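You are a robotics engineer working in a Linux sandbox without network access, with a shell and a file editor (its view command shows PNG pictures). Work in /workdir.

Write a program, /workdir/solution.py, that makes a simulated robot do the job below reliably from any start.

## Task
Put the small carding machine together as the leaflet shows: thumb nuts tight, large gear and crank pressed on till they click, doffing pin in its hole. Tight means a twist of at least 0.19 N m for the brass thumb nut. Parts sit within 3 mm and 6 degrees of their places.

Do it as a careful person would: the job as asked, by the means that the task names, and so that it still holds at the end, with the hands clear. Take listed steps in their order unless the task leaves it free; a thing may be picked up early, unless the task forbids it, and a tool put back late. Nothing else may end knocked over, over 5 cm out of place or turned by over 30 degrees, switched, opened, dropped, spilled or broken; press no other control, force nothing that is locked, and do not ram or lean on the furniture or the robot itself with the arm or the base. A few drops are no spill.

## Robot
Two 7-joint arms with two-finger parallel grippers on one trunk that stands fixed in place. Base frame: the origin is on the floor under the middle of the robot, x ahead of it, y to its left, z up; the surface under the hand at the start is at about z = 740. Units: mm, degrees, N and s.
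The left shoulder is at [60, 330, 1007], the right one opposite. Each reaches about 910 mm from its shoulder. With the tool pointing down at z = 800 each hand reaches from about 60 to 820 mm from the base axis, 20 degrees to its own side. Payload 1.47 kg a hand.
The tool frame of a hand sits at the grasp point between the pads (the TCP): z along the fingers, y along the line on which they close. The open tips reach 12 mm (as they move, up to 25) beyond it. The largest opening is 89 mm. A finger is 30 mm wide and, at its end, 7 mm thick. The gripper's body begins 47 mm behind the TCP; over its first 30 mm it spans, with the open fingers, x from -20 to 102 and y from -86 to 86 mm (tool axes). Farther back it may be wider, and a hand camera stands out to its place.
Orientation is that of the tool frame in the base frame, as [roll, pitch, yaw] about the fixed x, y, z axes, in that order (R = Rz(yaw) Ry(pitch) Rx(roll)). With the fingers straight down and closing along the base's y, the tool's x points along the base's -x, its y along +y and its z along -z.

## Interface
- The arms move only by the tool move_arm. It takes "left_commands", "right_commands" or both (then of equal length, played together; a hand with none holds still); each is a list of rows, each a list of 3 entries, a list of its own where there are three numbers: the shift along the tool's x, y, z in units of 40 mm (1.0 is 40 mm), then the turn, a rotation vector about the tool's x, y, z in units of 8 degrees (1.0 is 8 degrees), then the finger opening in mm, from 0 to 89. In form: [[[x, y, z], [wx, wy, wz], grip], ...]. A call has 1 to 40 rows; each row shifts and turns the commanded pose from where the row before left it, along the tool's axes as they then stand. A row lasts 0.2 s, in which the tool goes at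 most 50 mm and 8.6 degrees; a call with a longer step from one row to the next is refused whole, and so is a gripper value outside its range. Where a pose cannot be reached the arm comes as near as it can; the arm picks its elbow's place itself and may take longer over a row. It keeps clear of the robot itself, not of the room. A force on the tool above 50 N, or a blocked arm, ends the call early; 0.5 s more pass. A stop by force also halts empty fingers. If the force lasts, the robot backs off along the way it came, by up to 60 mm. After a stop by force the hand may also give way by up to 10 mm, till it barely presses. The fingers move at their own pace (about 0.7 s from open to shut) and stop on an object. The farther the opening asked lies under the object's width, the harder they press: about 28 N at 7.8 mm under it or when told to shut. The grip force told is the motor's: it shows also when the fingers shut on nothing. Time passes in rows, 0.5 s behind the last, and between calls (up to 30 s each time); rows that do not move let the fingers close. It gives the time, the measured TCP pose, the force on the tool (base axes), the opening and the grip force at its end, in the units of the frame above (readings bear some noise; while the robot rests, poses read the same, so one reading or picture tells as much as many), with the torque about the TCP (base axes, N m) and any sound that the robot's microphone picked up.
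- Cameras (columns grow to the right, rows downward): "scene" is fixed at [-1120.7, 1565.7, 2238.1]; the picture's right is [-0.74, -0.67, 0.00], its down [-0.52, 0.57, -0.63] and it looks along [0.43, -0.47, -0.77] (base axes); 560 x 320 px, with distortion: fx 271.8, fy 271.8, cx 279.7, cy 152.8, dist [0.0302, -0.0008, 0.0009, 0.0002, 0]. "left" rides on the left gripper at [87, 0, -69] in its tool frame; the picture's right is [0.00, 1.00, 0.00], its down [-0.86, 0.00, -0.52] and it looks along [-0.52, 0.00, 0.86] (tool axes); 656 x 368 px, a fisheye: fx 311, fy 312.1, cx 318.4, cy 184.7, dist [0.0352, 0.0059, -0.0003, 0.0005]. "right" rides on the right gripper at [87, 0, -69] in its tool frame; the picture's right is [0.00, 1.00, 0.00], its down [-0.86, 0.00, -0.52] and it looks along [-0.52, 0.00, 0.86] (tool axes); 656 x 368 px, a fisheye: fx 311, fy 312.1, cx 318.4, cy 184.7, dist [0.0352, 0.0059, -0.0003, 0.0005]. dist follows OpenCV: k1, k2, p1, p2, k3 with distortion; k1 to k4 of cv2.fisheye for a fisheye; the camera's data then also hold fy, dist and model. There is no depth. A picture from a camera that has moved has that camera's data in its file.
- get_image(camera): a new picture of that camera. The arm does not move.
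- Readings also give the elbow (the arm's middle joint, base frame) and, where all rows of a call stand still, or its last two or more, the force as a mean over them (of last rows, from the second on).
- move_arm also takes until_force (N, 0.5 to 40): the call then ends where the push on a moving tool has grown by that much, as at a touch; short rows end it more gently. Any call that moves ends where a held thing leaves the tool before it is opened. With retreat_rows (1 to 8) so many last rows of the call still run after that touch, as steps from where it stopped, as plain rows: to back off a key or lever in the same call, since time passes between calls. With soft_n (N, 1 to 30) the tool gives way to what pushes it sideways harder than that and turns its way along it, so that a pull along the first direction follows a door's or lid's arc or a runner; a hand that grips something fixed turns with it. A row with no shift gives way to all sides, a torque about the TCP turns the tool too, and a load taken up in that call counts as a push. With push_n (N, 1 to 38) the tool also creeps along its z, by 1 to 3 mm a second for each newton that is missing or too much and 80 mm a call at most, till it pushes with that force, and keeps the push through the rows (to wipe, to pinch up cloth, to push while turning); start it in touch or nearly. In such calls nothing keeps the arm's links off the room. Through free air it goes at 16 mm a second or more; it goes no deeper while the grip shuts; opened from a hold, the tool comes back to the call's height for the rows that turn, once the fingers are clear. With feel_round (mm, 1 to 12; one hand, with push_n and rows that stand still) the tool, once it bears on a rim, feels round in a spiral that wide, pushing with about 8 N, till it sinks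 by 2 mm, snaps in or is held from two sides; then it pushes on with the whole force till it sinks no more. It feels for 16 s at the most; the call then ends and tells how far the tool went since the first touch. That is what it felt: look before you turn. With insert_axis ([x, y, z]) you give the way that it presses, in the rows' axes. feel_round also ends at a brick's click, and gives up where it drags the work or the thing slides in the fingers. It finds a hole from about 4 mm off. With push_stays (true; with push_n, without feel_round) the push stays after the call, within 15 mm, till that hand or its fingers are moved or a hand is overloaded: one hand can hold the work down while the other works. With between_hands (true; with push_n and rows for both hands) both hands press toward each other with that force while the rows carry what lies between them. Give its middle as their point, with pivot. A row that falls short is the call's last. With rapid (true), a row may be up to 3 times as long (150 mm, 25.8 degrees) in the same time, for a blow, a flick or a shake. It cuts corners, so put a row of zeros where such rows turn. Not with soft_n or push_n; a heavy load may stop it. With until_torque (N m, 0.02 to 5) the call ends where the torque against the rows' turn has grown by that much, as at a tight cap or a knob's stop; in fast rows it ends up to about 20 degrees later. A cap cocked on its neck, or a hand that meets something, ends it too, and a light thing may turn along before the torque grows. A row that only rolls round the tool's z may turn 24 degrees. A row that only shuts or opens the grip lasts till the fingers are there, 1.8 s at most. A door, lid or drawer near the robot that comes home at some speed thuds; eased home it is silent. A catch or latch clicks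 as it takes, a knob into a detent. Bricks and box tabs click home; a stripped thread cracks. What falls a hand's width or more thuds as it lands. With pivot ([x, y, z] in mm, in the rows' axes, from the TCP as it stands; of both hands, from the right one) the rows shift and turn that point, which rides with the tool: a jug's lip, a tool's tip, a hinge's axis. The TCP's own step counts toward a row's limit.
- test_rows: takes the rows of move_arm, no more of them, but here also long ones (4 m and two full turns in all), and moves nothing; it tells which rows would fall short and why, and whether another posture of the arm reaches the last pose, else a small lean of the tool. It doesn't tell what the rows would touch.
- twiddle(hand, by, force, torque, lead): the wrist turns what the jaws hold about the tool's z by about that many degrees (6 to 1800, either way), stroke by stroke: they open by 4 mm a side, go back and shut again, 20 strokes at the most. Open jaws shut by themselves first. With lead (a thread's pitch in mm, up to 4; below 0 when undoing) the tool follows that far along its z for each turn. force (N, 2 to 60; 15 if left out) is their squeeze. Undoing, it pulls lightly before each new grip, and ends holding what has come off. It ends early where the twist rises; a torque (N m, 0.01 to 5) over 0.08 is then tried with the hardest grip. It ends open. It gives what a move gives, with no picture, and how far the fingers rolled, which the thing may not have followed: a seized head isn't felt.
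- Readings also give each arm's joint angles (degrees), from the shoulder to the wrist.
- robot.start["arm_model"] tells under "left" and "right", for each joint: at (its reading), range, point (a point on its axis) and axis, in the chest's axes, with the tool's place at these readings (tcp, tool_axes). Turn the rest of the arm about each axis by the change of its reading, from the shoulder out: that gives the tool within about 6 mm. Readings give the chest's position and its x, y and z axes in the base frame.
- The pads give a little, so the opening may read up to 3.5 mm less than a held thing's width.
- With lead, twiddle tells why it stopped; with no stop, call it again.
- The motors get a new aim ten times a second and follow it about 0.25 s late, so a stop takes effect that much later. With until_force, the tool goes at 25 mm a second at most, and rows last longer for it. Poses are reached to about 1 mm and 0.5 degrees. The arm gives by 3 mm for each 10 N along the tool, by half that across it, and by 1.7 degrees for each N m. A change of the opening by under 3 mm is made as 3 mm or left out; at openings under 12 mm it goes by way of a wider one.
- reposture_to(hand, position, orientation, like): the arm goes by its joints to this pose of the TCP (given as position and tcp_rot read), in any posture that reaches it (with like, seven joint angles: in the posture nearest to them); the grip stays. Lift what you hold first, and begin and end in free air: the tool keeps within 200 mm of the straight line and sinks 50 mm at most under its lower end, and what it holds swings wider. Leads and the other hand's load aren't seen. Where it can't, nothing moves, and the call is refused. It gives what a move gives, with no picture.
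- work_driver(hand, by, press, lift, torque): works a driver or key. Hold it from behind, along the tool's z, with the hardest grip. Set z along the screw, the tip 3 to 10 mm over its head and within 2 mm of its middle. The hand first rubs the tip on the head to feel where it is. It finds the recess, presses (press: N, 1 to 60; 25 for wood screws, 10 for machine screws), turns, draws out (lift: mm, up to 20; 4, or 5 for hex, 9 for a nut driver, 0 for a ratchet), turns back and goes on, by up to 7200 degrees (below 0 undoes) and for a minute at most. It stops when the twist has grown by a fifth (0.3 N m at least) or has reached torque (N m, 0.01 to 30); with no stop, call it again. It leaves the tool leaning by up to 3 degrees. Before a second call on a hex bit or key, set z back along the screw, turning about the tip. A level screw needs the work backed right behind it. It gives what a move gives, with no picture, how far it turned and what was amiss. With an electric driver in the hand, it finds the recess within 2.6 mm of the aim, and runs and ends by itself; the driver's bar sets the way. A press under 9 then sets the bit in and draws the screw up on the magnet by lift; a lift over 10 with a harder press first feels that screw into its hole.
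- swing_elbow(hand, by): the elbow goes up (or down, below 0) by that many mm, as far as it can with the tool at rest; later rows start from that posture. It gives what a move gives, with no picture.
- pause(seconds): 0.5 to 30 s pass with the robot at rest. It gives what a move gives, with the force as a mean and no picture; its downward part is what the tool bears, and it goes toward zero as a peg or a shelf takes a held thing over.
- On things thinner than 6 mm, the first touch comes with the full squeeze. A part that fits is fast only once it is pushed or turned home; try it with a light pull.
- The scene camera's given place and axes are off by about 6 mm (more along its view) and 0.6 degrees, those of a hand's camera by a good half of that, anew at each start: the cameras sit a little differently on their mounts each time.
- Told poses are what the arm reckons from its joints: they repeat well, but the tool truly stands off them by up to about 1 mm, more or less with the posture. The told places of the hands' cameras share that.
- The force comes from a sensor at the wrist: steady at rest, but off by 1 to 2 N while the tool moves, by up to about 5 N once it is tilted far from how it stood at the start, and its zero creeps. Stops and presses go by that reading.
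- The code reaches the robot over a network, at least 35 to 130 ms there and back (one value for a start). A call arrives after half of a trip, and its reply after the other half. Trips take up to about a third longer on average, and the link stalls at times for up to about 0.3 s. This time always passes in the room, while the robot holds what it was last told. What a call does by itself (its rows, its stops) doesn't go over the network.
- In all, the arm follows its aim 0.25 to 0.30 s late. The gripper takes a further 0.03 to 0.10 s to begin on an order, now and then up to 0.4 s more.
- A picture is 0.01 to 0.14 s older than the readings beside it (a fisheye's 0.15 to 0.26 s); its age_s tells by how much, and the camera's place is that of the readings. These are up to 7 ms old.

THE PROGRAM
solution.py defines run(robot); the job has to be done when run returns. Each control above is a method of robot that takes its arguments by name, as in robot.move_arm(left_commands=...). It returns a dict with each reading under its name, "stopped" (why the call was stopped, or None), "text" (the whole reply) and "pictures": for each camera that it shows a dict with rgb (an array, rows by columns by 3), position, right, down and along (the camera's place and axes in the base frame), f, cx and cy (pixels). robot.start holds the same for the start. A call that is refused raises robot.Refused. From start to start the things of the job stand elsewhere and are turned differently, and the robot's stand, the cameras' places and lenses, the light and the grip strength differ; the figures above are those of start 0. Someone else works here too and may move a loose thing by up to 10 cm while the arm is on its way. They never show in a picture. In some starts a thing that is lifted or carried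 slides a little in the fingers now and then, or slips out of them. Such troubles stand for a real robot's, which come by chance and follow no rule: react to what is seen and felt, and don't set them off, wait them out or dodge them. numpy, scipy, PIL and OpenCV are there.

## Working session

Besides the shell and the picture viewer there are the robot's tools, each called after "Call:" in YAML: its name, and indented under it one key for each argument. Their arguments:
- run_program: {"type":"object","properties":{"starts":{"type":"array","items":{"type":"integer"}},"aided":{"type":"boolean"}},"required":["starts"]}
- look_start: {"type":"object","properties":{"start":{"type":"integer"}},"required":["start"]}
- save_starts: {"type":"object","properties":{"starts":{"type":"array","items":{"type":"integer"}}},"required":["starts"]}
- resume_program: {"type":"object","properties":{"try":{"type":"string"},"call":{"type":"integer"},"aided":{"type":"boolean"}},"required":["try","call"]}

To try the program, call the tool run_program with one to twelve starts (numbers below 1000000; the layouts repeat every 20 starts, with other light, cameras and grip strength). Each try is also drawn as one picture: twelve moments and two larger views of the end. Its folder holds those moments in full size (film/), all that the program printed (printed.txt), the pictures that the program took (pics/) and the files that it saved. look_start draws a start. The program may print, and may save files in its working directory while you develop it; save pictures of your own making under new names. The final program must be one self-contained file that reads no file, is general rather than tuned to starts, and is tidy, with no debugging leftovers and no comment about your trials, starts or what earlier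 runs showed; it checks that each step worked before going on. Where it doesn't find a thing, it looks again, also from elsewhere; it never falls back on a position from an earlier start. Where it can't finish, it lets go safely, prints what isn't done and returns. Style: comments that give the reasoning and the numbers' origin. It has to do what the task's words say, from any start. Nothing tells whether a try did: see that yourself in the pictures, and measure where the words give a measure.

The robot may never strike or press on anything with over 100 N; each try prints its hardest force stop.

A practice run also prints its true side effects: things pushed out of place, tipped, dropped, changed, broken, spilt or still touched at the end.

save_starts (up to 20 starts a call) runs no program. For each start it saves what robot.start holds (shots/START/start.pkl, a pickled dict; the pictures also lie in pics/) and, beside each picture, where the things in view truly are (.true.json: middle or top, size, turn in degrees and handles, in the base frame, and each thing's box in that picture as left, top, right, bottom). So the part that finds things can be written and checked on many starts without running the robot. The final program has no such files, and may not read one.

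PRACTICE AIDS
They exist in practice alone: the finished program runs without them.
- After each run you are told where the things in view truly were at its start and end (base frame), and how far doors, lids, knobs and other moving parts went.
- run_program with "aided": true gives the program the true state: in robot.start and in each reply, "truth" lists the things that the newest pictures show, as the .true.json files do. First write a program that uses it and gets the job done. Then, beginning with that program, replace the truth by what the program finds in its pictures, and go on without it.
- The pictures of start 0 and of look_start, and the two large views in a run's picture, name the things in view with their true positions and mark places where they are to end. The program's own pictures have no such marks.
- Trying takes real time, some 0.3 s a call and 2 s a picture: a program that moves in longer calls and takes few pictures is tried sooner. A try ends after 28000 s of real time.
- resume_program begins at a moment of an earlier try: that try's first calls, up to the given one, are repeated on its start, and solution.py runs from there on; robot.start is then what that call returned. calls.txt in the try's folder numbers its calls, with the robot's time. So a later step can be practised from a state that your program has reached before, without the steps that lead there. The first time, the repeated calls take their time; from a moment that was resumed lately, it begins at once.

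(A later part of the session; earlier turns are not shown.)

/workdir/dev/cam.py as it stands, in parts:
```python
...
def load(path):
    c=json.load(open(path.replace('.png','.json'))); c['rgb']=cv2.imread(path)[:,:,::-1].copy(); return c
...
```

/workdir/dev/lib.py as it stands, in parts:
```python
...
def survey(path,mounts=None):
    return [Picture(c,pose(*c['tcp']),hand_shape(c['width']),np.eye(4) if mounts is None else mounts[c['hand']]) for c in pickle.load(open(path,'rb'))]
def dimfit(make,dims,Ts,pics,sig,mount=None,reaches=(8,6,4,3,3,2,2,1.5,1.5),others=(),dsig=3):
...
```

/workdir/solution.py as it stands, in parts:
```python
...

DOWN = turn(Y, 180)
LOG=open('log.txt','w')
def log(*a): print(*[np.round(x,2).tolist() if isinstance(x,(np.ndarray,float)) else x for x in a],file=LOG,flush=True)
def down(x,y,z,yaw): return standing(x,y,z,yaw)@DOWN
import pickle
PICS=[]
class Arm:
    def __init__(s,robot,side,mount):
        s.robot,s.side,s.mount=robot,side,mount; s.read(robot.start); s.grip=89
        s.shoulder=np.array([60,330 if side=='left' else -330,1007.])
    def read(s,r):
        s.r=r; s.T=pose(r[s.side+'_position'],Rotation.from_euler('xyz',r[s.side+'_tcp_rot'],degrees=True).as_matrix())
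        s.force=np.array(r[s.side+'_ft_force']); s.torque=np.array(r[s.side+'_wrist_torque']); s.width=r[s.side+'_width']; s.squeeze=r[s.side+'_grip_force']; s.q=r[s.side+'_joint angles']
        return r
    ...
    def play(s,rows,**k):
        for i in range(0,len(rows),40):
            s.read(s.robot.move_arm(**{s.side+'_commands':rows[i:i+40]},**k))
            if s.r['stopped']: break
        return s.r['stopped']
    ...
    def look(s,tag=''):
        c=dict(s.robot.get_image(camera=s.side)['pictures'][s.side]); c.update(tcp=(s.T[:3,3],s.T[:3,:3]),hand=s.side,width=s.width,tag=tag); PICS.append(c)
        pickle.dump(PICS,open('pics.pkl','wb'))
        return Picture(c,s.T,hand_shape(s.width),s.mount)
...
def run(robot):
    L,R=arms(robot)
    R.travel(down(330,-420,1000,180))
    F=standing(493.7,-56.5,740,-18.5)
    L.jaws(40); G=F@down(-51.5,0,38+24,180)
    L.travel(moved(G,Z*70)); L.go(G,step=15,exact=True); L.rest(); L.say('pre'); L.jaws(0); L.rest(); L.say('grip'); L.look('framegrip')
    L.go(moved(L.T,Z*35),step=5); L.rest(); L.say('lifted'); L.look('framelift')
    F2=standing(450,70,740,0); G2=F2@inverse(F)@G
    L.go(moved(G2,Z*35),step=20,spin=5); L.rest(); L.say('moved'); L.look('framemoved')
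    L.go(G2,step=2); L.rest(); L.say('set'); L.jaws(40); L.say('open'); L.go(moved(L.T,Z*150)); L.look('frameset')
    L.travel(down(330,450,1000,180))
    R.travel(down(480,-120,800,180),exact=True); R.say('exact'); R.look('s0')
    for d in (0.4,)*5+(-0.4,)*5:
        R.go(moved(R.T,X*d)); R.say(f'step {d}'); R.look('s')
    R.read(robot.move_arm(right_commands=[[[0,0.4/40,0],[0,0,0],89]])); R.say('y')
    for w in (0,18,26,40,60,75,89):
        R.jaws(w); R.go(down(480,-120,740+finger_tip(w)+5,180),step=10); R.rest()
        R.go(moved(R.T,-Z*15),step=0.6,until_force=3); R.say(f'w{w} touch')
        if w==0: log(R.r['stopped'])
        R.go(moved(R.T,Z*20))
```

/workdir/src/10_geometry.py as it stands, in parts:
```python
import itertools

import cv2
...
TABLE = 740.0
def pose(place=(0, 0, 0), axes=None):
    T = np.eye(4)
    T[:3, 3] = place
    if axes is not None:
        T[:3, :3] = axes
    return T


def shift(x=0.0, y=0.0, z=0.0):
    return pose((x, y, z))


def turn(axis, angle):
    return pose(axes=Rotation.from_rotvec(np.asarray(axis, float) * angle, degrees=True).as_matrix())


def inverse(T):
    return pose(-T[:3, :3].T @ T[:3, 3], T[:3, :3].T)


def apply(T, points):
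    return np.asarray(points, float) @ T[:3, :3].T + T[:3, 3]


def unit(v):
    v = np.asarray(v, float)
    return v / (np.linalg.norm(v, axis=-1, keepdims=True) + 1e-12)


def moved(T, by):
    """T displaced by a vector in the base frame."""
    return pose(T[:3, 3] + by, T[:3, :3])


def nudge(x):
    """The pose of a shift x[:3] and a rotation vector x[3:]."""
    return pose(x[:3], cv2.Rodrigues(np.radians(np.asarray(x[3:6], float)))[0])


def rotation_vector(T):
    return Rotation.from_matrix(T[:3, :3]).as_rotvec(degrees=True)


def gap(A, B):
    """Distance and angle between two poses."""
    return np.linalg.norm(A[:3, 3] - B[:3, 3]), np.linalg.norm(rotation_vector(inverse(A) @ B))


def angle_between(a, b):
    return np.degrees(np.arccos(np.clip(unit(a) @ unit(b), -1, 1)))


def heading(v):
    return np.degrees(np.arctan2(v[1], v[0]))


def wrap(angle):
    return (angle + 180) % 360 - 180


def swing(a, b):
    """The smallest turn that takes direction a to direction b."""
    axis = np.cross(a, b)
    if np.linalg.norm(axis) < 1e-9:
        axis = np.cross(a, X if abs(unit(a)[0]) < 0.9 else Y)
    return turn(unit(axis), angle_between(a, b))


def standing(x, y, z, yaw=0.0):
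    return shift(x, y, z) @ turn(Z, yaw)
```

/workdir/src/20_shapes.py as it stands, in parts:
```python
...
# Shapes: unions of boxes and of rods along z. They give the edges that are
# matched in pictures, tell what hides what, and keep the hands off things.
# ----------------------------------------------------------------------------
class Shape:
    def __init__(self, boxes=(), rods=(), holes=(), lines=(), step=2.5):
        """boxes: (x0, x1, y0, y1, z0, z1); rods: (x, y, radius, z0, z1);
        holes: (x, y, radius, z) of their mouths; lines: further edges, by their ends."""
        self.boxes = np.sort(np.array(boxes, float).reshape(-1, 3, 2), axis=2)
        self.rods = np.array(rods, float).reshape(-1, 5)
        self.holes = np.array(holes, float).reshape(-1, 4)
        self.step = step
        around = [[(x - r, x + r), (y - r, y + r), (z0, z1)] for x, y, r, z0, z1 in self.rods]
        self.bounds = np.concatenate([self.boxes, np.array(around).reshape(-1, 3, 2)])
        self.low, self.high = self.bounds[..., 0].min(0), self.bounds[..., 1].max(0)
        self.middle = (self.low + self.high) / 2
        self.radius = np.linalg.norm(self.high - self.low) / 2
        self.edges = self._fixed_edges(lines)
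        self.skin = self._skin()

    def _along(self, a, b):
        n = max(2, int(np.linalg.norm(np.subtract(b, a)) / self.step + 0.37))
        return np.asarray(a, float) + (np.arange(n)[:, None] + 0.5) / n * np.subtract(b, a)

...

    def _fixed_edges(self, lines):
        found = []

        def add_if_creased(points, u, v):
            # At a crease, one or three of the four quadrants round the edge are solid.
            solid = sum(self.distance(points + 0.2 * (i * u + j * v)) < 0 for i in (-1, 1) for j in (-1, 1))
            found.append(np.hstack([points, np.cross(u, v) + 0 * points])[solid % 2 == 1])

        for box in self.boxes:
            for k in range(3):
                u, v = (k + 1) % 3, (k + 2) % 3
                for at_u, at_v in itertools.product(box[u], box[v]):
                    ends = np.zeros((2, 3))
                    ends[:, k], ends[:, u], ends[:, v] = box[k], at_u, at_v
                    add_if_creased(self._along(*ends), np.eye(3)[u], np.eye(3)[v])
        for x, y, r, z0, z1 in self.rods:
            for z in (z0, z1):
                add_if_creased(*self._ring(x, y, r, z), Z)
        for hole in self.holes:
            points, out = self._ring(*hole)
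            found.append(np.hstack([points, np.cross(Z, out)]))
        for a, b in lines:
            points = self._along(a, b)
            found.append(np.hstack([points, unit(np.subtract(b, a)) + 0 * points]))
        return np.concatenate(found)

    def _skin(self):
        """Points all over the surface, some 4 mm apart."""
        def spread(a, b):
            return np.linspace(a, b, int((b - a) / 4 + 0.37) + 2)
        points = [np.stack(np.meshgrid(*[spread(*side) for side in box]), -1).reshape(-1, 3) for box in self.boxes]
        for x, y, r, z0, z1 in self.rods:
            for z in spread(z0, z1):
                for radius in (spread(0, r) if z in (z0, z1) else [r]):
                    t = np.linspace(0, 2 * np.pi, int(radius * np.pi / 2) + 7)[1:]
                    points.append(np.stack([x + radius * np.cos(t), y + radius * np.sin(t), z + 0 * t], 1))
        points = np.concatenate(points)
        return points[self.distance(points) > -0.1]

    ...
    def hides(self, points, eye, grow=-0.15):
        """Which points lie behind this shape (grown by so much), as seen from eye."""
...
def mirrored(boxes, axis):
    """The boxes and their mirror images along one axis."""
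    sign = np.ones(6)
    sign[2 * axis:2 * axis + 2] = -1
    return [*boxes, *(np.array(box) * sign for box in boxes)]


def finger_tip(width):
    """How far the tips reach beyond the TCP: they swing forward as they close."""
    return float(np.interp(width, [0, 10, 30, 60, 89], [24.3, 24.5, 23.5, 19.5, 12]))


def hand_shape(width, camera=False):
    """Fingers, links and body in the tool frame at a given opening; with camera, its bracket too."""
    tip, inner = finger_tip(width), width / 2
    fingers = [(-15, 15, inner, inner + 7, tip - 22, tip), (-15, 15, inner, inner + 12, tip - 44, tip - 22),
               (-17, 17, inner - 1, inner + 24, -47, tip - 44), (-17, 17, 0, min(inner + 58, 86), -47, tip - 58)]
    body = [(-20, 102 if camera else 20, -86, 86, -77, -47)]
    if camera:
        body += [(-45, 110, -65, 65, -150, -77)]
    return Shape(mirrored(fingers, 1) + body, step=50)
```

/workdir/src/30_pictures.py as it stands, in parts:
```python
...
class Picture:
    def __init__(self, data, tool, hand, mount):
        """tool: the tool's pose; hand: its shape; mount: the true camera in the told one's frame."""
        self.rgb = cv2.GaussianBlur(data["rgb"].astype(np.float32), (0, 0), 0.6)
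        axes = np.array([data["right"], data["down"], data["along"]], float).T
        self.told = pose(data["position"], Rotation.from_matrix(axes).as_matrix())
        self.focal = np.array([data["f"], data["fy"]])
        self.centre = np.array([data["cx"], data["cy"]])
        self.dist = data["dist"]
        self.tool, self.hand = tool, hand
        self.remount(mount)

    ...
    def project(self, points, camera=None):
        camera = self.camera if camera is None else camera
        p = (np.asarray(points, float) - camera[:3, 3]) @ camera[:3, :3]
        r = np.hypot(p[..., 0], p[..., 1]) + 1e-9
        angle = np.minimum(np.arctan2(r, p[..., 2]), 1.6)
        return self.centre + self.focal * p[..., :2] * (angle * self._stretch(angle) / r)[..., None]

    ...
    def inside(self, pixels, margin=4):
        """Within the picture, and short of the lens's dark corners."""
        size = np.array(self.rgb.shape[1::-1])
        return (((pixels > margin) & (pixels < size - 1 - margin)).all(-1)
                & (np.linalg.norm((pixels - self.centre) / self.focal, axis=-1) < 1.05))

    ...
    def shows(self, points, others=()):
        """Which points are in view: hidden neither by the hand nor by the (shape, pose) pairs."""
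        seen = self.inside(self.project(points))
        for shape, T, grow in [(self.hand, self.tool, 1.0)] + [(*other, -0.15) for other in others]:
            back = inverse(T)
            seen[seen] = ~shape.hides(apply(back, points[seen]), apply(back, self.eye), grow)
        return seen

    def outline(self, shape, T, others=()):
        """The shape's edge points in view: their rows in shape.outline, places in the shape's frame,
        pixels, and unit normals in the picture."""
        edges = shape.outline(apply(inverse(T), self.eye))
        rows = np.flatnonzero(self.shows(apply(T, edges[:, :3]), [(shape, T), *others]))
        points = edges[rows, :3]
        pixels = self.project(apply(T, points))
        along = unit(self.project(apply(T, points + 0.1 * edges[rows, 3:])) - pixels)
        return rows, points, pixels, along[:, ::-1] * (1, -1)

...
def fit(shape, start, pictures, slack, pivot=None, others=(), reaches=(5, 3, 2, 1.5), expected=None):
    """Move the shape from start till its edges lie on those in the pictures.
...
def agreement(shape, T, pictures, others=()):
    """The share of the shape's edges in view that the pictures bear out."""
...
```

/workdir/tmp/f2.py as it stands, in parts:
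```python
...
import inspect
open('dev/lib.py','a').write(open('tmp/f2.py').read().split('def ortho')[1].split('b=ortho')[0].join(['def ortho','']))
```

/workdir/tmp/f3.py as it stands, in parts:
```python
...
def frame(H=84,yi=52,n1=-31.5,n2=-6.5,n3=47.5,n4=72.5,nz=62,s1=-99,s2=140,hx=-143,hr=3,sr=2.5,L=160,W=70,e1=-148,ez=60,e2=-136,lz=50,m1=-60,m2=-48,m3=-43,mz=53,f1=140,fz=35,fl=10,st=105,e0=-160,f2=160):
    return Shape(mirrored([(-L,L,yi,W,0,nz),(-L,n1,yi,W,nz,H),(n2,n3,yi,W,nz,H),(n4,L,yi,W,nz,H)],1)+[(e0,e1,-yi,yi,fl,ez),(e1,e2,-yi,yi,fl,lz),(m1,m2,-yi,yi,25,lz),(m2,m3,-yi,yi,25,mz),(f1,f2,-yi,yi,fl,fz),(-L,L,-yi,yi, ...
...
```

```bash
cd /workdir && python3 - <<'E'
s=open('src/20_shapes.py').read()
s=s.replace('''        self.edges = self._fixed_edges(lines)
        self.skin = self._skin()
''','''        self.corners = np.array([c for bound in self.bounds for c in itertools.product(*bound)])
''').replace('def __init__(self, boxes=(), rods=(), holes=(), lines=(), step=2.5):','def __init__(self, boxes=(), rods=(), holes=(), step=2.5):')
s=s.replace('''holes: (x, y, radius, z) of their mouths; lines: further edges, by their ends."""''','''holes: (x, y, radius, z) of their mouths; step: between the points on edges."""''')
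s=s.replace('''    def _fixed_edges(self, lines):
''','''    @functools.cached_property
    def edges(self):
''').replace('''        for a, b in lines:
            points = self._along(a, b)
            found.append(np.hstack([points, unit(np.subtract(b, a)) + 0 * points]))
''','').replace('''    def _skin(self):''','''    @functools.cached_property
    def skin(self):''')
a=s.index('def finger_tip'); 
s=s[:a]+'''def finger_tip(width):
    """How far the tips reach beyond the TCP. They swing on links 55 mm long, which gives the
    12 mm at the full opening and the 25 mm at most that the robot's data name."""
    return np.sqrt(55 ** 2 - (width / 2 - 9) ** 2) - 30


@functools.lru_cache(maxsize=None)
def hand_shape(width, camera=True):
    """Fingers, links and body in the tool frame at a given opening; with camera, its bracket too."""
    tip, inner = finger_tip(width), width / 2
    fingers = [(-15, 15, inner, inner + 7, tip - 22, tip), (-15, 15, inner, inner + 12, tip - 44, tip - 22),
               (-17, 17, inner - 1, inner + 24, -47, tip - 44), (-17, 17, 0, min(inner + 58, 86), -47, tip - 58)]
    body = [(-20, 20, -86, 86, -77, -47)]
    if camera:
        body += [(20, 102, -45, 45, -77, -47), (-45, 110, -60, 60, -150, -77), (-50, 50, -50, 50, -290, -150)]
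    return Shape(mirrored(fingers, 1) + body)


class Thing:
    def __init__(self, name, shape, T):
        self.name, self.shape, self.T = name, shape, T

    @property
    def middle(self):
        return apply(self.T, self.shape.middle)

    @property
    def top(self):
        return apply(self.T, self.shape.skin)[:, 2].max()


def clearance(shape, T, things, enough=10.0):
    """The least distance between a shape at T and the things, up to enough."""
    least, back = enough, inverse(T)
    for thing in things:
        if shape.distance(apply(back, [thing.middle]))[0] < thing.shape.radius + least:
            points = apply(back @ thing.T, thing.shape.skin)
            points = points[((points > shape.low - least) & (points < shape.high + least)).all(1)]
            least = min(least, shape.distance(points).min(initial=least))
    return least


'''
open('src/20_shapes.py','w').write(s)
s=open('src/10_geometry.py').read().replace('import itertools\n','import functools\nimport itertools\n')
s+='''DOWN = turn(Y, 180)


def down(x, y, z, yaw=0.0):
    """A tool pose with the fingers down, closing along y turned by yaw; the camera looks along yaw."""
    return standing(x, y, z, yaw) @ DOWN


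'''
open('src/10_geometry.py','w').write(s)
s=open('src/30_pictures.py').read()
s=s.replace('''        """Which points are in view: hidden neither by the hand nor by the (shape, pose) pairs."""
        seen = self.inside(self.project(points))
        for shape, T, grow in [(self.hand, self.tool, 1.0)] + [(*other, -0.15) for other in others]:
            back = inverse(T)
            seen[seen] = ~shape.hides(apply(back, points[seen]), apply(back, self.eye), grow)
''','''        """Which points are in view: hidden neither by the hand nor by the other things."""
        seen = self.inside(self.project(points))
        for thing in [self.hand, *others]:
            back, grow = inverse(thing.T), 1.0 if thing is self.hand else -0.15
            seen[seen] = ~thing.shape.hides(apply(back, points[seen]), apply(back, self.eye), grow)
''').replace("[(shape, T), *others]",'[Thing("", shape, T), *others]').replace('''def __init__(self, data, tool, hand, mount):
        """tool: the tool's pose; hand: its shape; mount: the true camera in the told one's frame."""''','''def __init__(self, data, tool, width, mount):
        """tool, width: the hand's pose and opening; mount: the true camera in the told one's frame."""''').replace("self.tool, self.hand = tool, hand",'self.hand = Thing("hand", hand_shape(round(width), camera=False), tool)')
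open('src/30_pictures.py','w').write(s)
s=open('dev/lib.py').read().replace("hand_shape(c['width'])","c['width']")
open('dev/lib.py','w').write(s)
E
cat > src/50_arm.py <<'E'
# ----------------------------------------------------------------------------
# The arms.
# ----------------------------------------------------------------------------

class Trouble(Exception):
    """A step did not go as it should."""


class Arm:
    def __init__(self, robot, side):
        self.robot, self.side = robot, side
        self.outward = 1 if side == "left" else -1
        self.shoulder = np.array([60.0, 330.0 * self.outward, 1007.0])
        self.mount = np.eye(4)
        self.grip = 89.0
        self.held = None  # the thing in the fingers,
        self.hold = None  # and its pose in the tool frame
        self.read(robot.start)

    def read(self, reply):
        def reading(name):
            return reply[f"{self.side}_{name}"]
        self.T = pose(reading("position"), Rotation.from_euler("xyz", reading("tcp_rot"), degrees=True).as_matrix())
        self.force, self.torque = np.array(reading("ft_force")), np.array(reading("wrist_torque"))
        self.width, self.squeeze = reading("width"), reading("grip_force")
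        self.reply = reply
        if self.held:
            self.held.T = self.T @ self.hold
        return reply["stopped"]

    def spare_reach(self, T):
        """How much farther the arm could stretch. By the arm's model its wrist joint lies 247 mm
        behind the TCP and 76 mm off the tool's axis, and gets 649 mm from the shoulder."""
        x, y, z = apply(inverse(T), self.shoulder)
        return 649 - np.hypot(z + 247, np.hypot(x, y) - 76)

    def split(self, T):
        """Place, tilt and twist of a tool pose. The twist is about what the last joint reads."""
        tilt = swing(-Z, T[:3, 2])
        twist = wrap(heading((inverse(tilt) @ T)[:3, 0]) - heading(T[:3, 3] - self.shoulder))
        return np.r_[T[:3, 3], rotation_vector(tilt)[:2], twist]

    def join(self, v):
        return nudge([*v[:5], 0]) @ down(0, 0, 0, v[5] + 180 + heading(v[:3] - self.shoulder))

    def path(self, A, B, step, spin):
        """Poses from A to B. Large turns go the way round that the last joint allows."""
        a, b = self.split(A), self.split(B)
        distance, angle = gap(A, B)
        wide = angle > 20 or distance > 100
        if wide:
            angle = np.linalg.norm(b[3:] - a[3:]) + angle_between(*((v[:3] - self.shoulder) * (1, 1, 0) for v in (a, b)))
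        shares = np.linspace(0, 1, int(max(distance / step, angle / spin)) + 2)[1:]
        if wide:
            return [self.join(a + (b - a) * share) for share in shares]
        rotation = rotation_vector(inverse(A) @ B)
        return [pose(a[:3] + (b - a)[:3] * share, (A @ nudge([0, 0, 0, *rotation * share]))[:3, :3]) for share in shares]

    def rows(self, goals, step, spin):
        poses = [self.T]
        for goal in goals:
            poses += self.path(poses[-1], goal, step, spin)
        steps = [inverse(A) @ B for A, B in zip(poses, poses[1:])]
        return [[(D[:3, 3] / 40).tolist(), (rotation_vector(D) / 8).tolist(), self.grip] for D in steps]

    def still(self, count=1):
        return [[[0, 0, 0], [0, 0, 0], self.grip]] * count

    def play(self, rows, **options):
        """Run the rows; gives the reason if they were stopped."""
        for first in range(0, len(rows), 40):
            stopped = self.read(self.robot.move_arm(**{f"{self.side}_commands": rows[first:first + 40]}, **options))
            if stopped:
                return stopped
        return None

    def go(self, *goals, step=45, spin=8, exact=False):
        """Move through free air. With exact, take up what the joints' stiction leaves."""
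        stopped = self.play(self.rows(goals, step, spin) + self.still())
        for _ in range(3):
            distance, angle = gap(self.T, goals[-1])
            if stopped or distance > 15 or (distance < 0.45 and angle < 0.3 if exact else distance < 3):
                break
            stopped = self.play(self.rows(goals[-1:], step, spin) + self.still())
        distance, angle = gap(self.T, goals[-1])
        if stopped or distance > 4 or angle > 3:
            raise Trouble(f"the {self.side} arm did not get through: {stopped or 'out of reach'}")

    def creep(self, goal, force=5, step=3):
        """Move gently till the goal or a touch; tells whether it touched."""
        return bool(self.play(self.rows([goal], step, 2) + self.still(), until_force=force))

    def jaws(self, width):
        self.grip = float(np.clip(width, 0, 89))
        self.play(self.still(2))

    def rest(self, seconds=0.5):
        self.read(self.robot.pause(seconds=seconds))

    def look(self):
        data = self.robot.get_image(camera=self.side)["pictures"][self.side]
        return Picture(data, self.T, self.width, self.mount)


E
cat > dev/debug.py <<'E'
# ---- development only ----
import pickle as _pk, base64 as _b64, time as _time, zlib as _zl, traceback as _tb
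_LOG=open('log.txt','w'); _PICS=open('pics.stream','wb'); _N=[globals().get('_N0',0)]; _NP=[0]
def _f(x):
    if isinstance(x,np.ndarray) and x.shape==(4,4): return f'<{np.round(x[:3,3],1).tolist()} hx{heading(x[:3,0]):.1f} z{np.round(x[:3,2],3).tolist()}>'
    if isinstance(x,(np.ndarray,float,np.floating)): return np.round(x,2).tolist()
    return x
def log(*a): print(*[_f(x) for x in a],file=_LOG,flush=True)
class _Spy:
    def __init__(s,robot): s._r=robot; s.start=robot.start; s.Refused=robot.Refused
    def __getattr__(s,name):
        def call(**k):
            _N[0]+=1
            try: r=getattr(s._r,name)(**k)
            except s.Refused as e: log(f'  #{_N[0]} {name} REFUSED',e); raise
            side=k.get('hand') or k.get('camera') or ('right' if 'right_commands' in k and 'left_commands' not in k else 'left' if 'left_commands' in k else getattr(s,'_side') if '_side' in s.__dict__ else 'left')
            s._side=side
            opts={a:(len(b) if 'commands' in a else _f(b)) for a,b in k.items() if a not in('hand','camera')}
            extra=[l for l in r['text'].split('\n') if l and not l.startswith(('left_','right_','chest','t:','stops so far'))]
            if name in('get_image',): log(f'  #{_N[0]} image {side} P{_NP[0]}')
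            elif side+'_position' in r: log(f'  #{_N[0]} t{r["t"]:.0f} {side[0]} {name[:5]}',*[f'{a[:7]}={b}' for a,b in opts.items()],r[side+'_position'],r[side+'_tcp_rot'],'F',r[side+'_ft_force'],'M',r[side+'_wrist_torque'],'w',r[side+'_width'],r[side+'_grip_force'],'q',[round(q) for q in r[side+'_joint angles']],*[e[:230] for e in extra])
            else: log(f'  #{_N[0]} {name}',*extra)
            return r
        return call
_look=Arm.look
def _spylook(s):
    data=s.robot.get_image(camera=s.side)['pictures'][s.side]; c=dict(data); c['rgb']=cv2.imencode('.png',data['rgb'])[1]
    c.update(tcp=(s.T[:3,3],s.T[:3,:3]),hand=s.side,width=s.width,mount=s.mount,call=_N[0],things=[(t.name,t.T) for t in getattr(_JOB[0],'things',[])] if _JOB else [])
    _pk.dump(c,_PICS); _PICS.flush(); p=Picture(data,s.T,s.width,s.mount); p.number=_NP[0]; _NP[0]+=1
    return p
Arm.look=_spylook
_JOB=[]
def _shapes(): return {k:v for k,v in globals().items() if isinstance(v,Shape)}
def checkpoint(job,tag):
    names={id(v):k for k,v in _shapes().items()}
    st=dict(things=[(t.name,names.get(id(t.shape)),t.T,{k:v for k,v in t.__dict__.items() if k not in('name','shape','T') and isinstance(v,(int,float,bool,str,np.ndarray,type(None)))}) for t in job.things],
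        arms={a.side:dict(mount=a.mount,grip=a.grip,hold=a.hold,held=job.things.index(a.held) if a.held else None) for a in (job.left,job.right)},
        extra={k:v for k,v in job.__dict__.items() if isinstance(v,(int,float,bool,str,np.ndarray,set))},call=_N[0])
    _pk.dump(st,open(f'state_{_N[0]}.pkl','wb')); log(f'== CHECKPOINT {_N[0]} {tag}')
def restore(job):
    st=_pk.loads(_zl.decompress(_b64.b64decode(_STATE))); job.things=[]
    for n,s,T,d in st['things']:
        t=Thing(n,globals()[s],T); t.__dict__.update(d); job.things.append(t)
    for a in (job.left,job.right):
        d=st['arms'][a.side]; a.mount,a.grip,a.hold=d['mount'],d['grip'],d['hold']; a.held=None if d['held'] is None else job.things[d['held']]
    job.__dict__.update(st['extra'])
E
cat > dev/build.py <<'E'
"""build.py [--final] [--from RUNDIR CALL] extra.py..."""
import sys,glob,pickle,base64,zlib,os
os.chdir('/workdir'); a=sys.argv[1:]
src=''.join(open(f).read().rstrip('\n')+'\n\n\n' for f in sorted(glob.glob('src/*.py')))
if a[:1]==['--final']: out=src.rstrip('\n')+'\n'
else:
    out=src
    if a[:1]==['--from']:
        d=glob.glob(f'runs/{a[1]}*')[0]
        out+=f"_N0={a[2]}\n_STATE='{base64.b64encode(zlib.compress(open(f'{d}/state_{a[2]}.pkl','rb').read())).decode()}'\n"; a=a[3:]
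    else: out+='_STATE=None\n'
    out+=open('dev/debug.py').read()+''.join(open(f).read() for f in a)
compile(out,'s','exec'); open('solution.py','w').write(out); print(len(out.split('\n')),'lines')
E
cat >> dev/lib.py <<'E'
def stream(run):
    d=glob.glob(f'/workdir/runs/{run}*')[0]; f=open(d+'/pics.stream','rb'); out=[]
    while True:
        try: c=pickle.load(f)
        except EOFError: break
        out.append(c)
    return out
def topic(c,mount=None):
    c=dict(c); c['rgb']=cv2.imdecode(c['rgb'],1); p=Picture(c,pose(*c['tcp']),c['width'],c['mount'] if mount is None else mount); p.raw=c['rgb']; p.things=c.get('things'); p.side=c['hand']; return p
E
cat > dev/x.py <<'E'
class J:
    def __init__(s,robot):
        s.robot=robot=_Spy(robot); s.left,s.right=Arm(robot,'left'),Arm(robot,'right'); _JOB.append(s)
        if _STATE: restore(s); return
        s.left.mount,s.right.mount=nudge([0.09,2.92,-8.32,.24,-.09,.42]),nudge([-.78,3.16,-6.25,.09,-.01,-.09])
        st=standing; lying=lambda x,y,z,h: st(x,y,z,h)@turn(Y,90)
        s.things=[Thing(*a) for a in [('frame',FRAME,st(493.7,-56.5,740,-18.5)),('ltray',TRAY,st(480.6,314.9,740)),('rtray',TRAY,st(497.9,-362.4,740,8.5)),('rack',RACK,st(470.9,244.1,746)),
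          ('b0',BLOCK,st(422.8,262.9,746,-9.7)),('b1',BLOCK,st(395.7,320.1,746,-89.6)),('b2',BLOCK,st(360.9,261,746,-138.6)),('b3',BLOCK,st(341,422,746,12)),
          ('n0',NUT,st(342.6,316.9,746)),('n1',NUT,st(342.7,366.8,746)),('n2',NUT,st(383,192,752.5)),('n3',NUT,st(300,270,743)),
          ('p0',POST,st(470.9,244.1,760)),('p1',POST,st(470.9,280.2,760)),('r0',RAIL,st(510.5,375.2,753)),('r1',RAIL,st(510.5,419.2,753)),
          ('brush',BRUSH,st(567.7,329.3,747,-90)),('pan',PAN,st(590.1,244.3,746,-90)),('pin',PIN,st(470.5,208.4,745)),
          ('drum',DRUM,lying(586.2,-409.7,799.4,188.8)),('roller',ROLLER,lying(567.4,-285.7,767.9,188.8)),
          ('lg',LARGE_GEAR,st(393.3,-319.3,746)),('sg',SMALL_GEAR,st(425.7,-420.9,746)),('crank',CRANK,st(370.3,-422.2,746,-81.5))]]
    def __getitem__(s,n): return [t for t in s.things if t.name==n][0]
    def others(s,*ts): return [t for t in s.things if t not in ts]
    def clear(s,A,G,w,*skip):
        h=hand_shape(round(w)); return min(clearance(h,G,s.others(A.held,*skip)),apply(G,h.corners)[:,2].min()-TABLE)
    def travel(s,A,T,z=950,step=45,spin=8,exact=False):
        up=lambda P: moved(P,Z*max(0,z-P[2,3]))
        A.go(up(A.T),up(T),T,step=step,spin=spin,exact=exact)
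    def park(s,A): s.travel(A,down(330,450*A.outward,1000,180))
    def pick_best(s,A,Gs,w,*skip):
        def cost(G):
            c=s.clear(A,G,w,*skip); tw=abs(A.split(G)[5]); return -min(c,4)*10+max(0,tw-140)*2+tw*0.01
        G=min(Gs,key=cost); log('grasp',G,'clear',s.clear(A,G,w,*skip),'twist',A.split(G)[5]); return G
    def refit(s,t,pics,slack=(4,4,.3,.2,.2,5)):
        near=[o for o in s.others(t) if np.linalg.norm(o.middle-t.middle)<o.shape.radius+t.shape.radius+80]
        T,sd=fit(t.shape,t.T,pics,np.array(slack,float),others=near); log('refit',t.name,T,'moved',T[:3,3]-t.T[:3,3],rotation_vector(T@inverse(t.T)),'sd',sd,'agree',agreement(t.shape,T,pics,near)); t.T=T
    def inhand(s,A,p,slack=(2,.3,1,.5,3,.5)):
        t=A.held; T,sd=fit(t.shape,t.T,[p],np.array(slack,float),pivot=A.T@shift(0,0,18)); D=inverse(A.T)@T@inverse(A.hold)
        log('inhand',t.name,apply(D,[0,0,18])-[0,0,18],rotation_vector(D),'sd',sd,'agree',agreement(t.shape,T,[p])); t.T=T; A.hold=inverse(A.T)@T
    def pick(s,A,t,grasps,w,lift=60,close=0,step=10,slack=(4,4,.3,.2,.2,5)):
        G=s.pick_best(A,[t.T@g for g in grasps],w); g=inverse(t.T)@G
        A.grip=w; s.travel(A,G@shift(0,0,-60)); s.refit(t,[A.look()],slack); G=t.T@g
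        A.go(G@shift(0,0,-25),exact=True,step=20)
        if A.creep(G,6,4): raise Trouble('touch')
        A.jaws(close); A.held,A.hold=t,inverse(A.T)@t.T
        A.go(moved(A.T,Z*lift),step=step); A.rest()
    def release(s,A,w,back=50):
        t=A.held; A.held=None; A.jaws(w); A.go(A.T@shift(0,0,-back),step=15); return t
E
cat > dev/e3.py <<'E'
def run(robot):
    j=J(robot); L,R=j.left,j.right; F=j['frame']
    try:
        j.park(R)
        j.pick(L,F,[down(-51.5,0,30+24,y) for y in (90,-90)],40,lift=25,step=4)
        L.look(); goal=standing(450,40,740,0)
        L.go(moved(goal,Z*25)@inverse(L.hold),step=15,spin=4); L.rest(); L.look()
        L.go(moved(goal,Z*5)@inverse(L.hold),step=5); L.creep(moved(goal,-Z*1)@inverse(L.hold),force=8,step=1); L.rest()
        j.release(L,40,120); j.refit(F,[L.look()],(6,6,.1,.1,.1,3))
        checkpoint(j,'frame')
        for n,(x,y) in zip(('b0','b1','b2','b3'),[(-19,61),(-19,-61),(60,61),(60,-61)]):
            b=j[n]; j.pick(L,b,[down(0,0,10+24.8,a) for a in (0,180)],38)
            seats=[F.T@standing(x,y,62.2,a) for a in (0,180)]
            S=min(seats,key=lambda S: abs(L.split(S@inverse(L.hold))[5])); local=inverse(F.T)@S
            j.travel(L,moved(S,Z*60)@inverse(L.hold)); p=L.look(); j.inhand(L,p); j.refit(F,[p],(2,2,.1,.1,.1,1)); S=F.T@local
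            L.go(moved(S,Z*26)@inverse(L.hold),exact=True,step=15); L.look()
            hit=L.creep(moved(S,-Z*1.5)@inverse(L.hold),4,2); log('at',apply(inverse(S),b.T[:3,3]))
            if b.T[2,3]>S[2,3]+2:
                L.play(L.still(3),push_n=10,feel_round=3); log('at',apply(inverse(S),b.T[:3,3]))
            j.release(L,38); j.refit(b,[L.look()],(2,2,2,3,3,3)); log('rel',inverse(S)@b.T)
            checkpoint(j,n)
    except Trouble as e: log('TROUBLE',e); L.look()
E
python3 dev/build.py dev/x.py dev/e3.py
```

```text
638 lines
```

Call:
run_program:
  starts: [14]

```text
start 14: the program ran to its end; ended at 180 s after 101 calls; force stops 0; side effects: none; picture: runs/008_start14/film.png
truly, at the start (base frame, mm): carder frame middle [495.0, -57.0, 792.0], turned -19.0 degrees; bronze bearing block middle [342.0, 422.0, 757.0], turned 12.0 degrees; bronze bearing block middle [424.0, 263.0, 757.0], turned -9.0 degrees; bronze bearing block middle [397.0, 320.0, 757.0], turned -90.0 degrees; bronze bearing block middle [362.0, 261.0, 757.0], turned -139.0 degrees; white feed pan middle [591.0, 244.0, 767.0], turned -90.0 degrees; small toothed roller middle [558.0, -286.0, 767.0], turned -81.0 degrees; large toothed drum middle [570.0, -411.0, 800.0], turned -81.0 degrees; dark cap rail middle [512.0, 419.0, 759.0], turned 0.0 degrees; black brush post middle [472.0, 280.0, 795.0], turned -90.0 degrees; dark cap rail middle [512.0, 375.0, 759.0], turned 0.0 degrees; black brush post middle [472.0, 244.0, 795.0], turned -90.0 degrees; small orange gear middle [425.0, -420.0, 755.0], turned -37.0 degrees; small packing brush middle [569.0, 329.0, 760.0], turned -90.0 degrees; red doffing pin middle [474.0, 206.0, 805.0], turned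 -90.0 degrees; brass thumb nut middle [301.0, 270.0, 751.0], turned -64.0 degrees
truly, at the end (base frame, mm): carder frame middle [451.0, 40.0, 792.0], turned 0.0 degrees; bronze bearing block middle [511.0, -21.0, 813.0], turned 0.0 degrees; bronze bearing block middle [432.0, 101.0, 813.0], turned 179.0 degrees; bronze bearing block middle [433.0, -21.0, 813.0], turned 0.0 degrees; bronze bearing block middle [511.0, 102.0, 813.0], turned 179.0 degrees; white feed pan middle [591.0, 244.0, 767.0], turned -90.0 degrees; small toothed roller middle [558.0, -286.0, 767.0], turned -81.0 degrees; large toothed drum middle [570.0, -411.0, 800.0], turned -81.0 degrees; dark cap rail middle [512.0, 419.0, 759.0], turned 0.0 degrees; black brush post middle [472.0, 280.0, 795.0], turned -90.0 degrees; dark cap rail middle [512.0, 375.0, 759.0], turned 0.0 degrees; black brush post middle [472.0, 244.0, 795.0], turned -90.0 degrees; small orange gear middle [425.0, -420.0, 755.0], turned -37.0 degrees; small packing brush middle [569.0, 329.0, 760.0], turned -90.0 degrees; red doffing pin middle [474.0, 206.0, 805.0], turned -90.0 degrees; brass thumb nut middle [301.0, 270.0, 751.0], turned -64.0 degrees
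```

```bash
cd /workdir && cut -c1-330 runs/008_start14/log.txt | sed -n '1,62p'; grep -E 'inhand|^at|^rel|refit' runs/008_start14/log.txt | cut -c1-220 | tail -22
```

```text
  #1 t6 r move_ right_c=26 [329.8, -450.3, 999.9] [-179.9, -0.1, 0.1] F [0.2, 0.2, 0.1] M [-0.03, 0.03, 0.0] w 88.9 0.0 q [-2, -38, -17, 143, -11, 74, -13] right joints allow a turn about the tool's z of: [280.0, -230.0]
grasp <[444.9, -40.2, 794.0] hx-108.5 z[0.0, 0.0, -1.0]> clear -0.0 twist -64.62
  #2 t11 l move_ left_co=19 [444.3, -41.0, 854.2] [179.9, 0.0, -108.7] F [0.2, 0.2, 0.4] M [-0.02, 0.03, 0.0] w 39.8 0.0 q [46, 20, -2, 111, 1, 49, -65] left joints allow a turn about the tool's z of: [120.0, -280.0]
  #3 image left P0
refit frame <[493.9, -55.8, 739.9] hx-18.4 z[0.0, -0.004, 1.0]> moved [0.17, 0.7, -0.12] [0.23, 0.02, 0.07] sd [0.06, 0.05, 0.07, 0.06, 0.04, 0.03] agree 0.69
  #4 t12 l move_ left_co=3 [445.7, -39.9, 819.0] [180.0, 0.0, -108.2] F [0.0, -0.2, -0.4] M [0.02, 0.01, 0.0] w 39.8 0.0 q [46, 23, -2, 112, 1, 44, -65] left joints allow a turn about the tool's z of: [150.0, -280.0]
  #5 t13 l move_ left_co=2 [444.8, -39.3, 819.1] [-179.9, 0.5, -108.2] F [-0.1, 0.2, 0.0] M [-0.03, -0.01, 0.0] w 39.8 0.1 q [46, 23, -2, 112, 0, 45, -65] left joints allow a turn about the tool's z of: [150.0, -280.0]
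  #6 t14 l move_ left_co=2 [445.5, -40.2, 819.1] [180.0, 0.0, -108.7] F [-0.3, 0.0, 0.1] M [-0.01, -0.04, 0.0] w 39.8 0.1 q [48, 23, -4, 112, 2, 44, -66] left joints allow a turn about the tool's z of: [150.0, -280.0]
  #7 t15 l move_ left_co=2 [444.9, -39.6, 818.9] [179.5, 0.1, -108.7] F [-0.3, 0.0, 0.1] M [0.0, -0.04, 0.0] w 39.8 0.0 q [48, 23, -4, 112, 2, 45, -67] left joints allow a turn about the tool's z of: [150.0, -280.0]
  #8 t18 l move_ left_co=8 until_f=6 [444.8, -39.6, 793.3] [-179.9, 0.3, -108.3] F [-0.2, 0.0, -0.2] M [-0.01, -0.03, 0.01] w 39.8 0.0 q [48, 26, -4, 113, 2, 41, -66] left joints allow a turn about the tool's z of: [150.0, -280.0]
  #9 t19 l move_ left_co=2 [445.5, -39.6, 793.3] [-179.8, 0.3, -108.4] F [1.4, -0.3, 0.8] M [0.06, -0.02, -0.06] w 16.8 27.6 q [48, 26, -4, 113, 2, 41, -66] left joints allow a turn about the tool's z of: [150.0, -280.0]
  #10 t22 l move_ left_co=8 [444.7, -39.5, 819.1] [180.0, 0.5, -108.2] F [-0.2, 0.1, -16.8] M [0.29, 0.52, 0.02] w 19.1 27.7 q [48, 23, -4, 112, 1, 45, -65] left joints allow a turn about the tool's z of: [150.0, -280.0]
  #11 t23 l pause seconds=0.5 [444.6, -39.4, 819.2] [180.0, 0.5, -108.2] F [0.2, 0.0, -16.9] M [0.24, 0.58, -0.02] w 19.1 27.9 q [48, 23, -4, 112, 1, 45, -65]
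  #12 image left P1
  #13 t26 l move_ left_co=8 [399.1, 39.4, 818.5] [-179.6, 0.1, -89.8] F [-0.5, -0.1, -15.8] M [-0.12, 0.47, -0.09] w 19.1 27.7 q [48, 9, -7, 133, 1, 38, -50] left joints allow a turn about the tool's z of: [130.0, -230.0]
  #14 t27 l pause seconds=0.5 [399.0, 39.5, 818.4] [-179.7, 0.1, -89.8] F [-0.9, 0.3, -15.4] M [-0.1, 0.52, -0.04] w 19.1 28.0 q [48, 9, -7, 133, 1, 38, -50]
  #15 image left P2
  #16 t29 l move_ left_co=6 [399.7, 40.0, 798.5] [-179.4, 0.1, -89.7] F [-1.8, 0.9, -14.7] M [-0.15, 0.32, 0.03] w 17.2 28.1 q [47, 12, -7, 134, 2, 34, -50] left joints allow a turn about the tool's z of: [130.0, -270.0]
  #17 t31 l move_ left_co=8 until_f=8 [399.5, 40.3, 797.5] [-179.2, 0.0, -89.9] F [0.3, -0.6, -15.1] M [-0.08, 0.24, 0.0] w 17.2 27.7 q [47, 12, -6, 134, 2, 34, -50] left joints allow a turn about the tool's z of: [130.0, -270.0] stopped in row 5 (left hand): the force on the tool changed by as much as was asked; the commanded p
  #18 t32 l pause seconds=0.5 [399.6, 40.4, 797.5] [-179.5, 0.0, -90.0] F [-1.4, 1.6, -12.0] M [0.19, 0.12, 0.3] w 16.8 28.0 q [47, 12, -6, 134, 2, 34, -51]
  #19 t34 l move_ left_co=2 [399.9, 40.8, 796.1] [-179.9, 0.1, -90.5] F [-0.4, 0.1, 0.2] M [-0.02, -0.06, 0.0] w 39.8 0.1 q [47, 12, -6, 134, 2, 34, -52] left joints allow a turn about the tool's z of: [130.0, -270.0]
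  #20 t36 l move_ left_co=9 [398.6, 40.5, 915.8] [-179.9, 0.1, -90.5] F [-0.2, 0.1, 0.3] M [-0.02, -0.03, 0.0] w 39.8 0.1 q [46, -1, -6, 127, 0, 54, -50] left joints allow a turn about the tool's z of: [120.0, -220.0]
  #21 image left P3
refit frame <[451.5, 39.5, 744.2] hx0.1 z[-0.005, -0.001, 1.0]> moved [0.61, -0.53, -0.12] [0.17, -0.1, 0.14] sd [0.08, 0.06, 0.09, 0.07, 0.07, 0.03] agree 0.45
== CHECKPOINT 21 frame
grasp <[422.8, 262.9, 780.8] hx170.3 z[0.0, -0.0, -1.0]> clear 2.9 twist -179.22
  #22 t42 l move_ left_co=25 [422.2, 262.9, 841.6] [-179.7, 0.2, 170.5] F [0.2, 0.0, 0.0] M [-0.01, 0.02, 0.0] w 36.7 0.1 q [46, -9, -36, 148, -8, 39, -173] left joints allow a turn about the tool's z of: [0.0, -350.0]
  #23 image left P4
refit b0 <[423.0, 263.8, 746.0] hx-9.2 z[-0.0, 0.0, 1.0]> moved [0.19, 0.86, -0.02] [-0.02, -0.01, 0.5] sd [0.19, 0.08, 0.28, 0.19, 0.19, 0.31] agree 0.65
  #24 t44 l move_ left_co=3 [422.6, 264.1, 805.0] [179.6, -0.1, 170.5] F [-0.4, -0.1, 0.3] M [0.01, -0.06, 0.0] w 36.7 0.1 q [70, -3, -60, 149, -5, 32, -176] left joints allow a turn about the tool's z of: [0.0, -350.0]
  #25 t45 l move_ left_co=2 [423.4, 264.0, 805.9] [-179.7, 0.1, 171.1] F [-0.4, 0.5, 0.4] M [-0.06, -0.04, 0.0] w 36.7 0.0 q [69, -3, -60, 149, -4, 32, -176] left joints allow a turn about the tool's z of: [0.0, -350.0]
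  #26 t46 l move_ left_co=2 [423.0, 262.9, 806.2] [179.7, -0.1, 171.0] F [0.0, -0.1, 0.6] M [0.01, 0.01, 0.0] w 36.7 0.1 q [69, -3, -59, 149, -5, 32, -175] left joints allow a turn about the tool's z of: [0.0, -350.0]
  #27 t47 l move_ left_co=2 [422.7, 264.7, 805.0] [-179.7, 0.2, 170.6] F [-0.2, 0.1, 0.4] M [-0.01, -0.02, 0.0] w 36.7 0.0 q [69, -3, -60, 150, -4, 32, -176] left joints allow a turn about the tool's z of: [40.0, -350.0]
  #28 t49 l move_ left_co=8 until_f=6 [423.2, 263.7, 781.1] [-179.9, -0.3, 170.6] F [-0.1, 0.2, 0.7] M [-0.03, -0.01, 0.0] w 36.7 0.0 q [114, -13, -107, 149, -24, 30, -161] left joints allow a turn about the tool's z of: [40.0, -350.0]
  #29 t50 l move_ left_co=2 [423.0, 263.5, 781.2] [179.8, -0.2, 170.9] F [0.4, 0.1, 0.3] M [0.05, 0.02, 0.0] w 25.0 27.3 q [114, -12, -107, 149, -24, 30, -161] left joints allow a turn about the tool's z of: [40.0, -350.0]
  #30 t52 l move_ left_co=8 [423.9, 263.2, 841.2] [179.9, -0.2, 170.9] F [0.0, 0.0, -0.8] M [0.0, 0.01, -0.01] w 25.0 27.7 q [82, -21, -73, 146, -29, 45, -156] left joints allow a turn about the tool's z of: [40.0, -350.0]
  #31 t53 l pause seconds=0.5 [423.8, 263.2, 841.0] [179.9, -0.2, 170.9] F [0.0, 0.1, -0.8] M [-0.01, 0.0, 0.0] w 25.0 28.4 q [82, -21, -73, 146, -29, 45, -156]
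  #32 t61 l move_ left_co=35 [430.9, 102.2, 901.9] [180.0, -0.8, 0.1] F [-0.2, 0.3, -0.4] M [-0.04, -0.03, 0.0] w 25.0 27.2 q [53, -2, -21, 131, -2, 51, 33] left joints allow a turn about the tool's z of: [200.0, -140.0]
  #33 image left P5
inhand b0 [-0.83, 0.15, -0.06] [0.24, 0.85, -0.05] sd [0.49, 0.1, 0.54, 0.39, 0.5, 0.34] agree 0.48
refit frame <[452.3, 40.1, 744.0] hx-0.0 z[-0.012, -0.004, 1.0]> moved [0.83, 0.57, -0.21] [0.13, -0.4, -0.12] sd [0.1, 0.08, 0.09, 0.08, 0.07, 0.05] agree 0.43
  #34 t63 l move_ left_co=4 [433.1, 100.4, 867.2] [179.7, -0.1, 0.1] F [-0.2, 0.0, -0.5] M [0.01, -0.02, 0.0] w 25.0 27.8 q [52, 2, -21, 132, 1, 45, 31] left joints allow a turn about the tool's z of: [200.0, -140.0]
  #35 t64 l move_ left_co=2 [433.6, 100.7, 867.6] [179.7, -0.2, 0.1] F [-0.2, 0.0, -0.3] M [-0.01, -0.03, 0.0] w 25.0 28.0 q [52, 2, -21, 132, 1, 45, 31] left joints allow a turn about the tool's z of: [200.0, -140.0]
  #36 t65 l move_ left_co=2 [432.9, 101.7, 867.2] [179.9, 0.3, 0.1] F [-0.1, -0.2, -0.2] M [0.03, -0.02, 0.0] w 25.0 27.7 q [52, 2, -21, 132, 1, 46, 30] left joints allow a turn about the tool's z of: [200.0, -140.0]
  #37 t66 l move_ left_co=2 [433.3, 100.3, 867.7] [179.7, -0.1, -0.4] F [-0.5, 0.0, -0.5] M [-0.01, -0.07, -0.01] w 25.0 27.6 q [52, 2, -21, 132, 1, 45, 30] left joints allow a turn about the tool's z of: [200.0, -140.0]
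  #38 image left P6
  #39 t68 l move_ left_co=15 until_f=4 [433.0, 101.2, 857.6] [179.7, -0.2, 0.1] F [-0.1, -0.1, -0.8] M [0.01, -0.01, -0.01] w 25.0 27.7 q [52, 3, -20, 133, 2, 44, 30] left joints allow a turn about the tool's z of: [200.0, -140.0] stopped in row 7 (left hand): the force on the tool changed by as much as was asked; the commanded 
at [-0.1, -0.03, 16.24]
  #40 t86 l move_ left_co=3 push_n=10 feel_ro=3 [432.3, 101.4, 836.9] [179.7, 0.2, -1.1] F [-0.2, 1.5, 6.2] M [0.22, 0.08, 0.23] w 25.0 28.0 q [50, 6, -18, 134, 3, 40, 28] left joints allow a turn about the tool's z of: [200.0, -150.0] the left tool went since the first touch: [-1.0, 0.8, -0.2]
at [1.11, -0.17, -4.44]
  #41 t88 l move_ left_co=2 [432.2, 101.4, 836.9] [179.7, 0.2, -1.1] F [0.0, -0.1, 0.0] M [0.01, 0.0, 0.0] w 38.2 0.0 q [50, 6, -18, 134, 3, 40, 28] left joints allow a turn about the tool's z of: [200.0, -150.0]
  #42 t90 l move_ left_co=5 [431.2, 102.1, 883.0] [179.7, 0.2, -0.6] F [0.0, 0.0, -0.1] M [0.0, 0.01, -0.01] w 38.2 0.1 q [49, 0, -18, 132, 0, 48, 30] left joints allow a turn about the tool's z of: [200.0, -140.0]
  #43 t90 l move_ left_co=2 [432.2, 101.7, 886.7] [179.7, 0.2, -1.1] F [-0.4, -0.1, 0.4] M [0.01, -0.07, 0.0] w 38.2 0.0 q [49, 0, -18, 131, 0, 49, 30] left joints allow a turn about the tool's z of: [200.0, -140.0]
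  #44 image left P7
refit b0 <[431.2, 101.2, 800.6] hx179.3 z[-0.01, -0.008, 1.0]> moved [-0.3, 0.21, -1.17] [0.29, -0.16, 0.44] sd [0.5, 0.13, 0.81, 0.8, 0.7, 0.41] agree 0.68
rel <[1.4, -0.4, -5.6] hx-0.7 z[-0.002, 0.004, 1.0]>
== CHECKPOINT 44 b0
grasp <[395.7, 320.1, 780.8] hx-89.6 z[-0.0, 0.0, -1.0]> clear 5.9 twist -87.91
  #45 t96 l move_ left_co=25 [395.7, 319.8, 839.8] [179.9, -0.4, -89.4] F [0.0, -0.1, 0.3] M [0.02, 0.01, 0.0] w 38.2 0.0 q [50, -20, -50, 153, -22, 42, -71] left joints allow a turn about the tool's z of: [130.0, -260.0]
  #46 image left P8
refit b1 <[395.5, 320.4, 745.9] hx-89.7 z[0.001, -0.0, 1.0]> moved [-0.16, 0.31, -0.07] [0.0, 0.03, -0.1] sd [0.07, 0.19, 0.28, 0.19, 0.19, 0.31] agree 0.65
  #47 t98 l move_ left_co=3 [395.7, 320.6, 805.2] [-179.9, 0.1, -89.8] F [0.2, 0.0, 0.5] M [0.0, 0.02, -0.01] w 38.2 0.1 q [54, -12, -55, 155, -18, 33, -75] left joints allow a turn about the tool's z of: [130.0, -260.0]
at [-0.1, -0.03, 16.24]
at [1.11, -0.17, -4.44]
refit b0 <[431.2, 101.2, 800.6] hx179.3 z[-0.01, -0.008, 1.0]> moved [-0.3, 0.21, -1.17] [0.29, -0.16, 0.44] sd [0.5, 0.13, 0.81, 0.8, 0.7, 0.41] agree 0.68
rel <[1.4, -0.4, -5.6] hx-0.7 z[-0.002, 0.004, 1.0]>
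refit b1 <[395.5, 320.4, 745.9] hx-89.7 z[0.001, -0.0, 1.0]> moved [-0.16, 0.31, -0.07] [0.0, 0.03, -0.1] sd [0.07, 0.19, 0.28, 0.19, 0.19, 0.31] agree 0.65
inhand b1 [-0.07, 0.35, 0.16] [-0.12, 0.63, 0.37] sd [0.47, 0.09, 0.5, 0.39, 0.59, 0.33] agree 0.48
refit frame <[452.6, 40.0, 743.8] hx0.2 z[-0.018, 0.0, 1.0]> moved [0.32, -0.06, -0.21] [-0.23, -0.32, 0.23] sd [0.11, 0.09, 0.09, 0.08, 0.06, 0.05] agree 0.46
at [-0.67, 0.4, -1.5]
refit b1 <[431.9, -20.4, 802.4] hx0.4 z[-0.031, -0.008, 0.999]> moved [-0.26, 0.24, -1.79] [0.6, -0.66, 0.05] sd [0.5, 0.11, 0.75, 0.68, 0.97, 0.4] agree 0.56
rel <[-1.0, 0.7, -3.3] hx0.1 z[-0.013, -0.008, 1.0]>
refit b2 <[361.5, 261.2, 746.0] hx-138.4 z[0.0, -0.0, 1.0]> moved [0.58, 0.23, -0.04] [0.02, 0.01, 0.23] sd [0.14, 0.14, 0.28, 0.19, 0.19, 0.3] agree 0.71
inhand b2 [-0.43, 0.33, 0.31] [-0.04, 0.65, -0.02] sd [0.45, 0.08, 0.47, 0.36, 0.59, 0.31] agree 0.53
refit frame <[452.0, 40.6, 743.7] hx0.2 z[-0.016, -0.001, 1.0]> moved [-0.63, 0.56, -0.07] [0.08, 0.09, -0.04] sd [0.1, 0.11, 0.1, 0.09, 0.08, 0.06] agree 0.42
at [0.03, -0.25, -1.02]
refit b2 <[512.2, 102.0, 803.0] hx179.5 z[-0.187, -0.002, 0.982]> moved [1.44, 0.08, -2.94] [0.12, -9.9, -0.57] sd [0.56, 0.13, 0.87, 0.84, 1.02, 0.42] agree 0.52
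rel <[-1.4, -0.3, -4.0] hx-0.7 z[0.171, 0.001, 0.985]>
refit b3 <[340.7, 421.8, 746.1] hx12.0 z[0.0, 0.0, 1.0]> moved [-0.29, -0.17, 0.08] [-0.0, 0.02, 0.04] sd [0.18, 0.08, 0.27, 0.19, 0.19, 0.29] agree 0.7
inhand b3 [-0.21, 0.08, 0.24] [0.14, 0.96, 0.14] sd [0.44, 0.09, 0.5, 0.37, 0.61, 0.32] agree 0.52
refit frame <[451.5, 40.1, 743.7] hx0.4 z[-0.015, 0.001, 1.0]> moved [-0.54, -0.46, -0.08] [-0.13, 0.07, 0.25] sd [0.1, 0.12, 0.09, 0.09, 0.07, 0.06] agree 0.42
at [-0.22, 0.07, -2.08]
refit b3 <[511.5, -20.6, 802.7] hx0.7 z[-0.089, 0.014, 0.996]> moved [0.73, -0.26, -2.02] [-0.79, -4.25, 0.21] sd [0.52, 0.11, 0.76, 0.69, 1.06, 0.37] agree 0.6
rel <[0.5, -0.2, -4.1] hx0.2 z[-0.074, 0.014, 0.997]>
```

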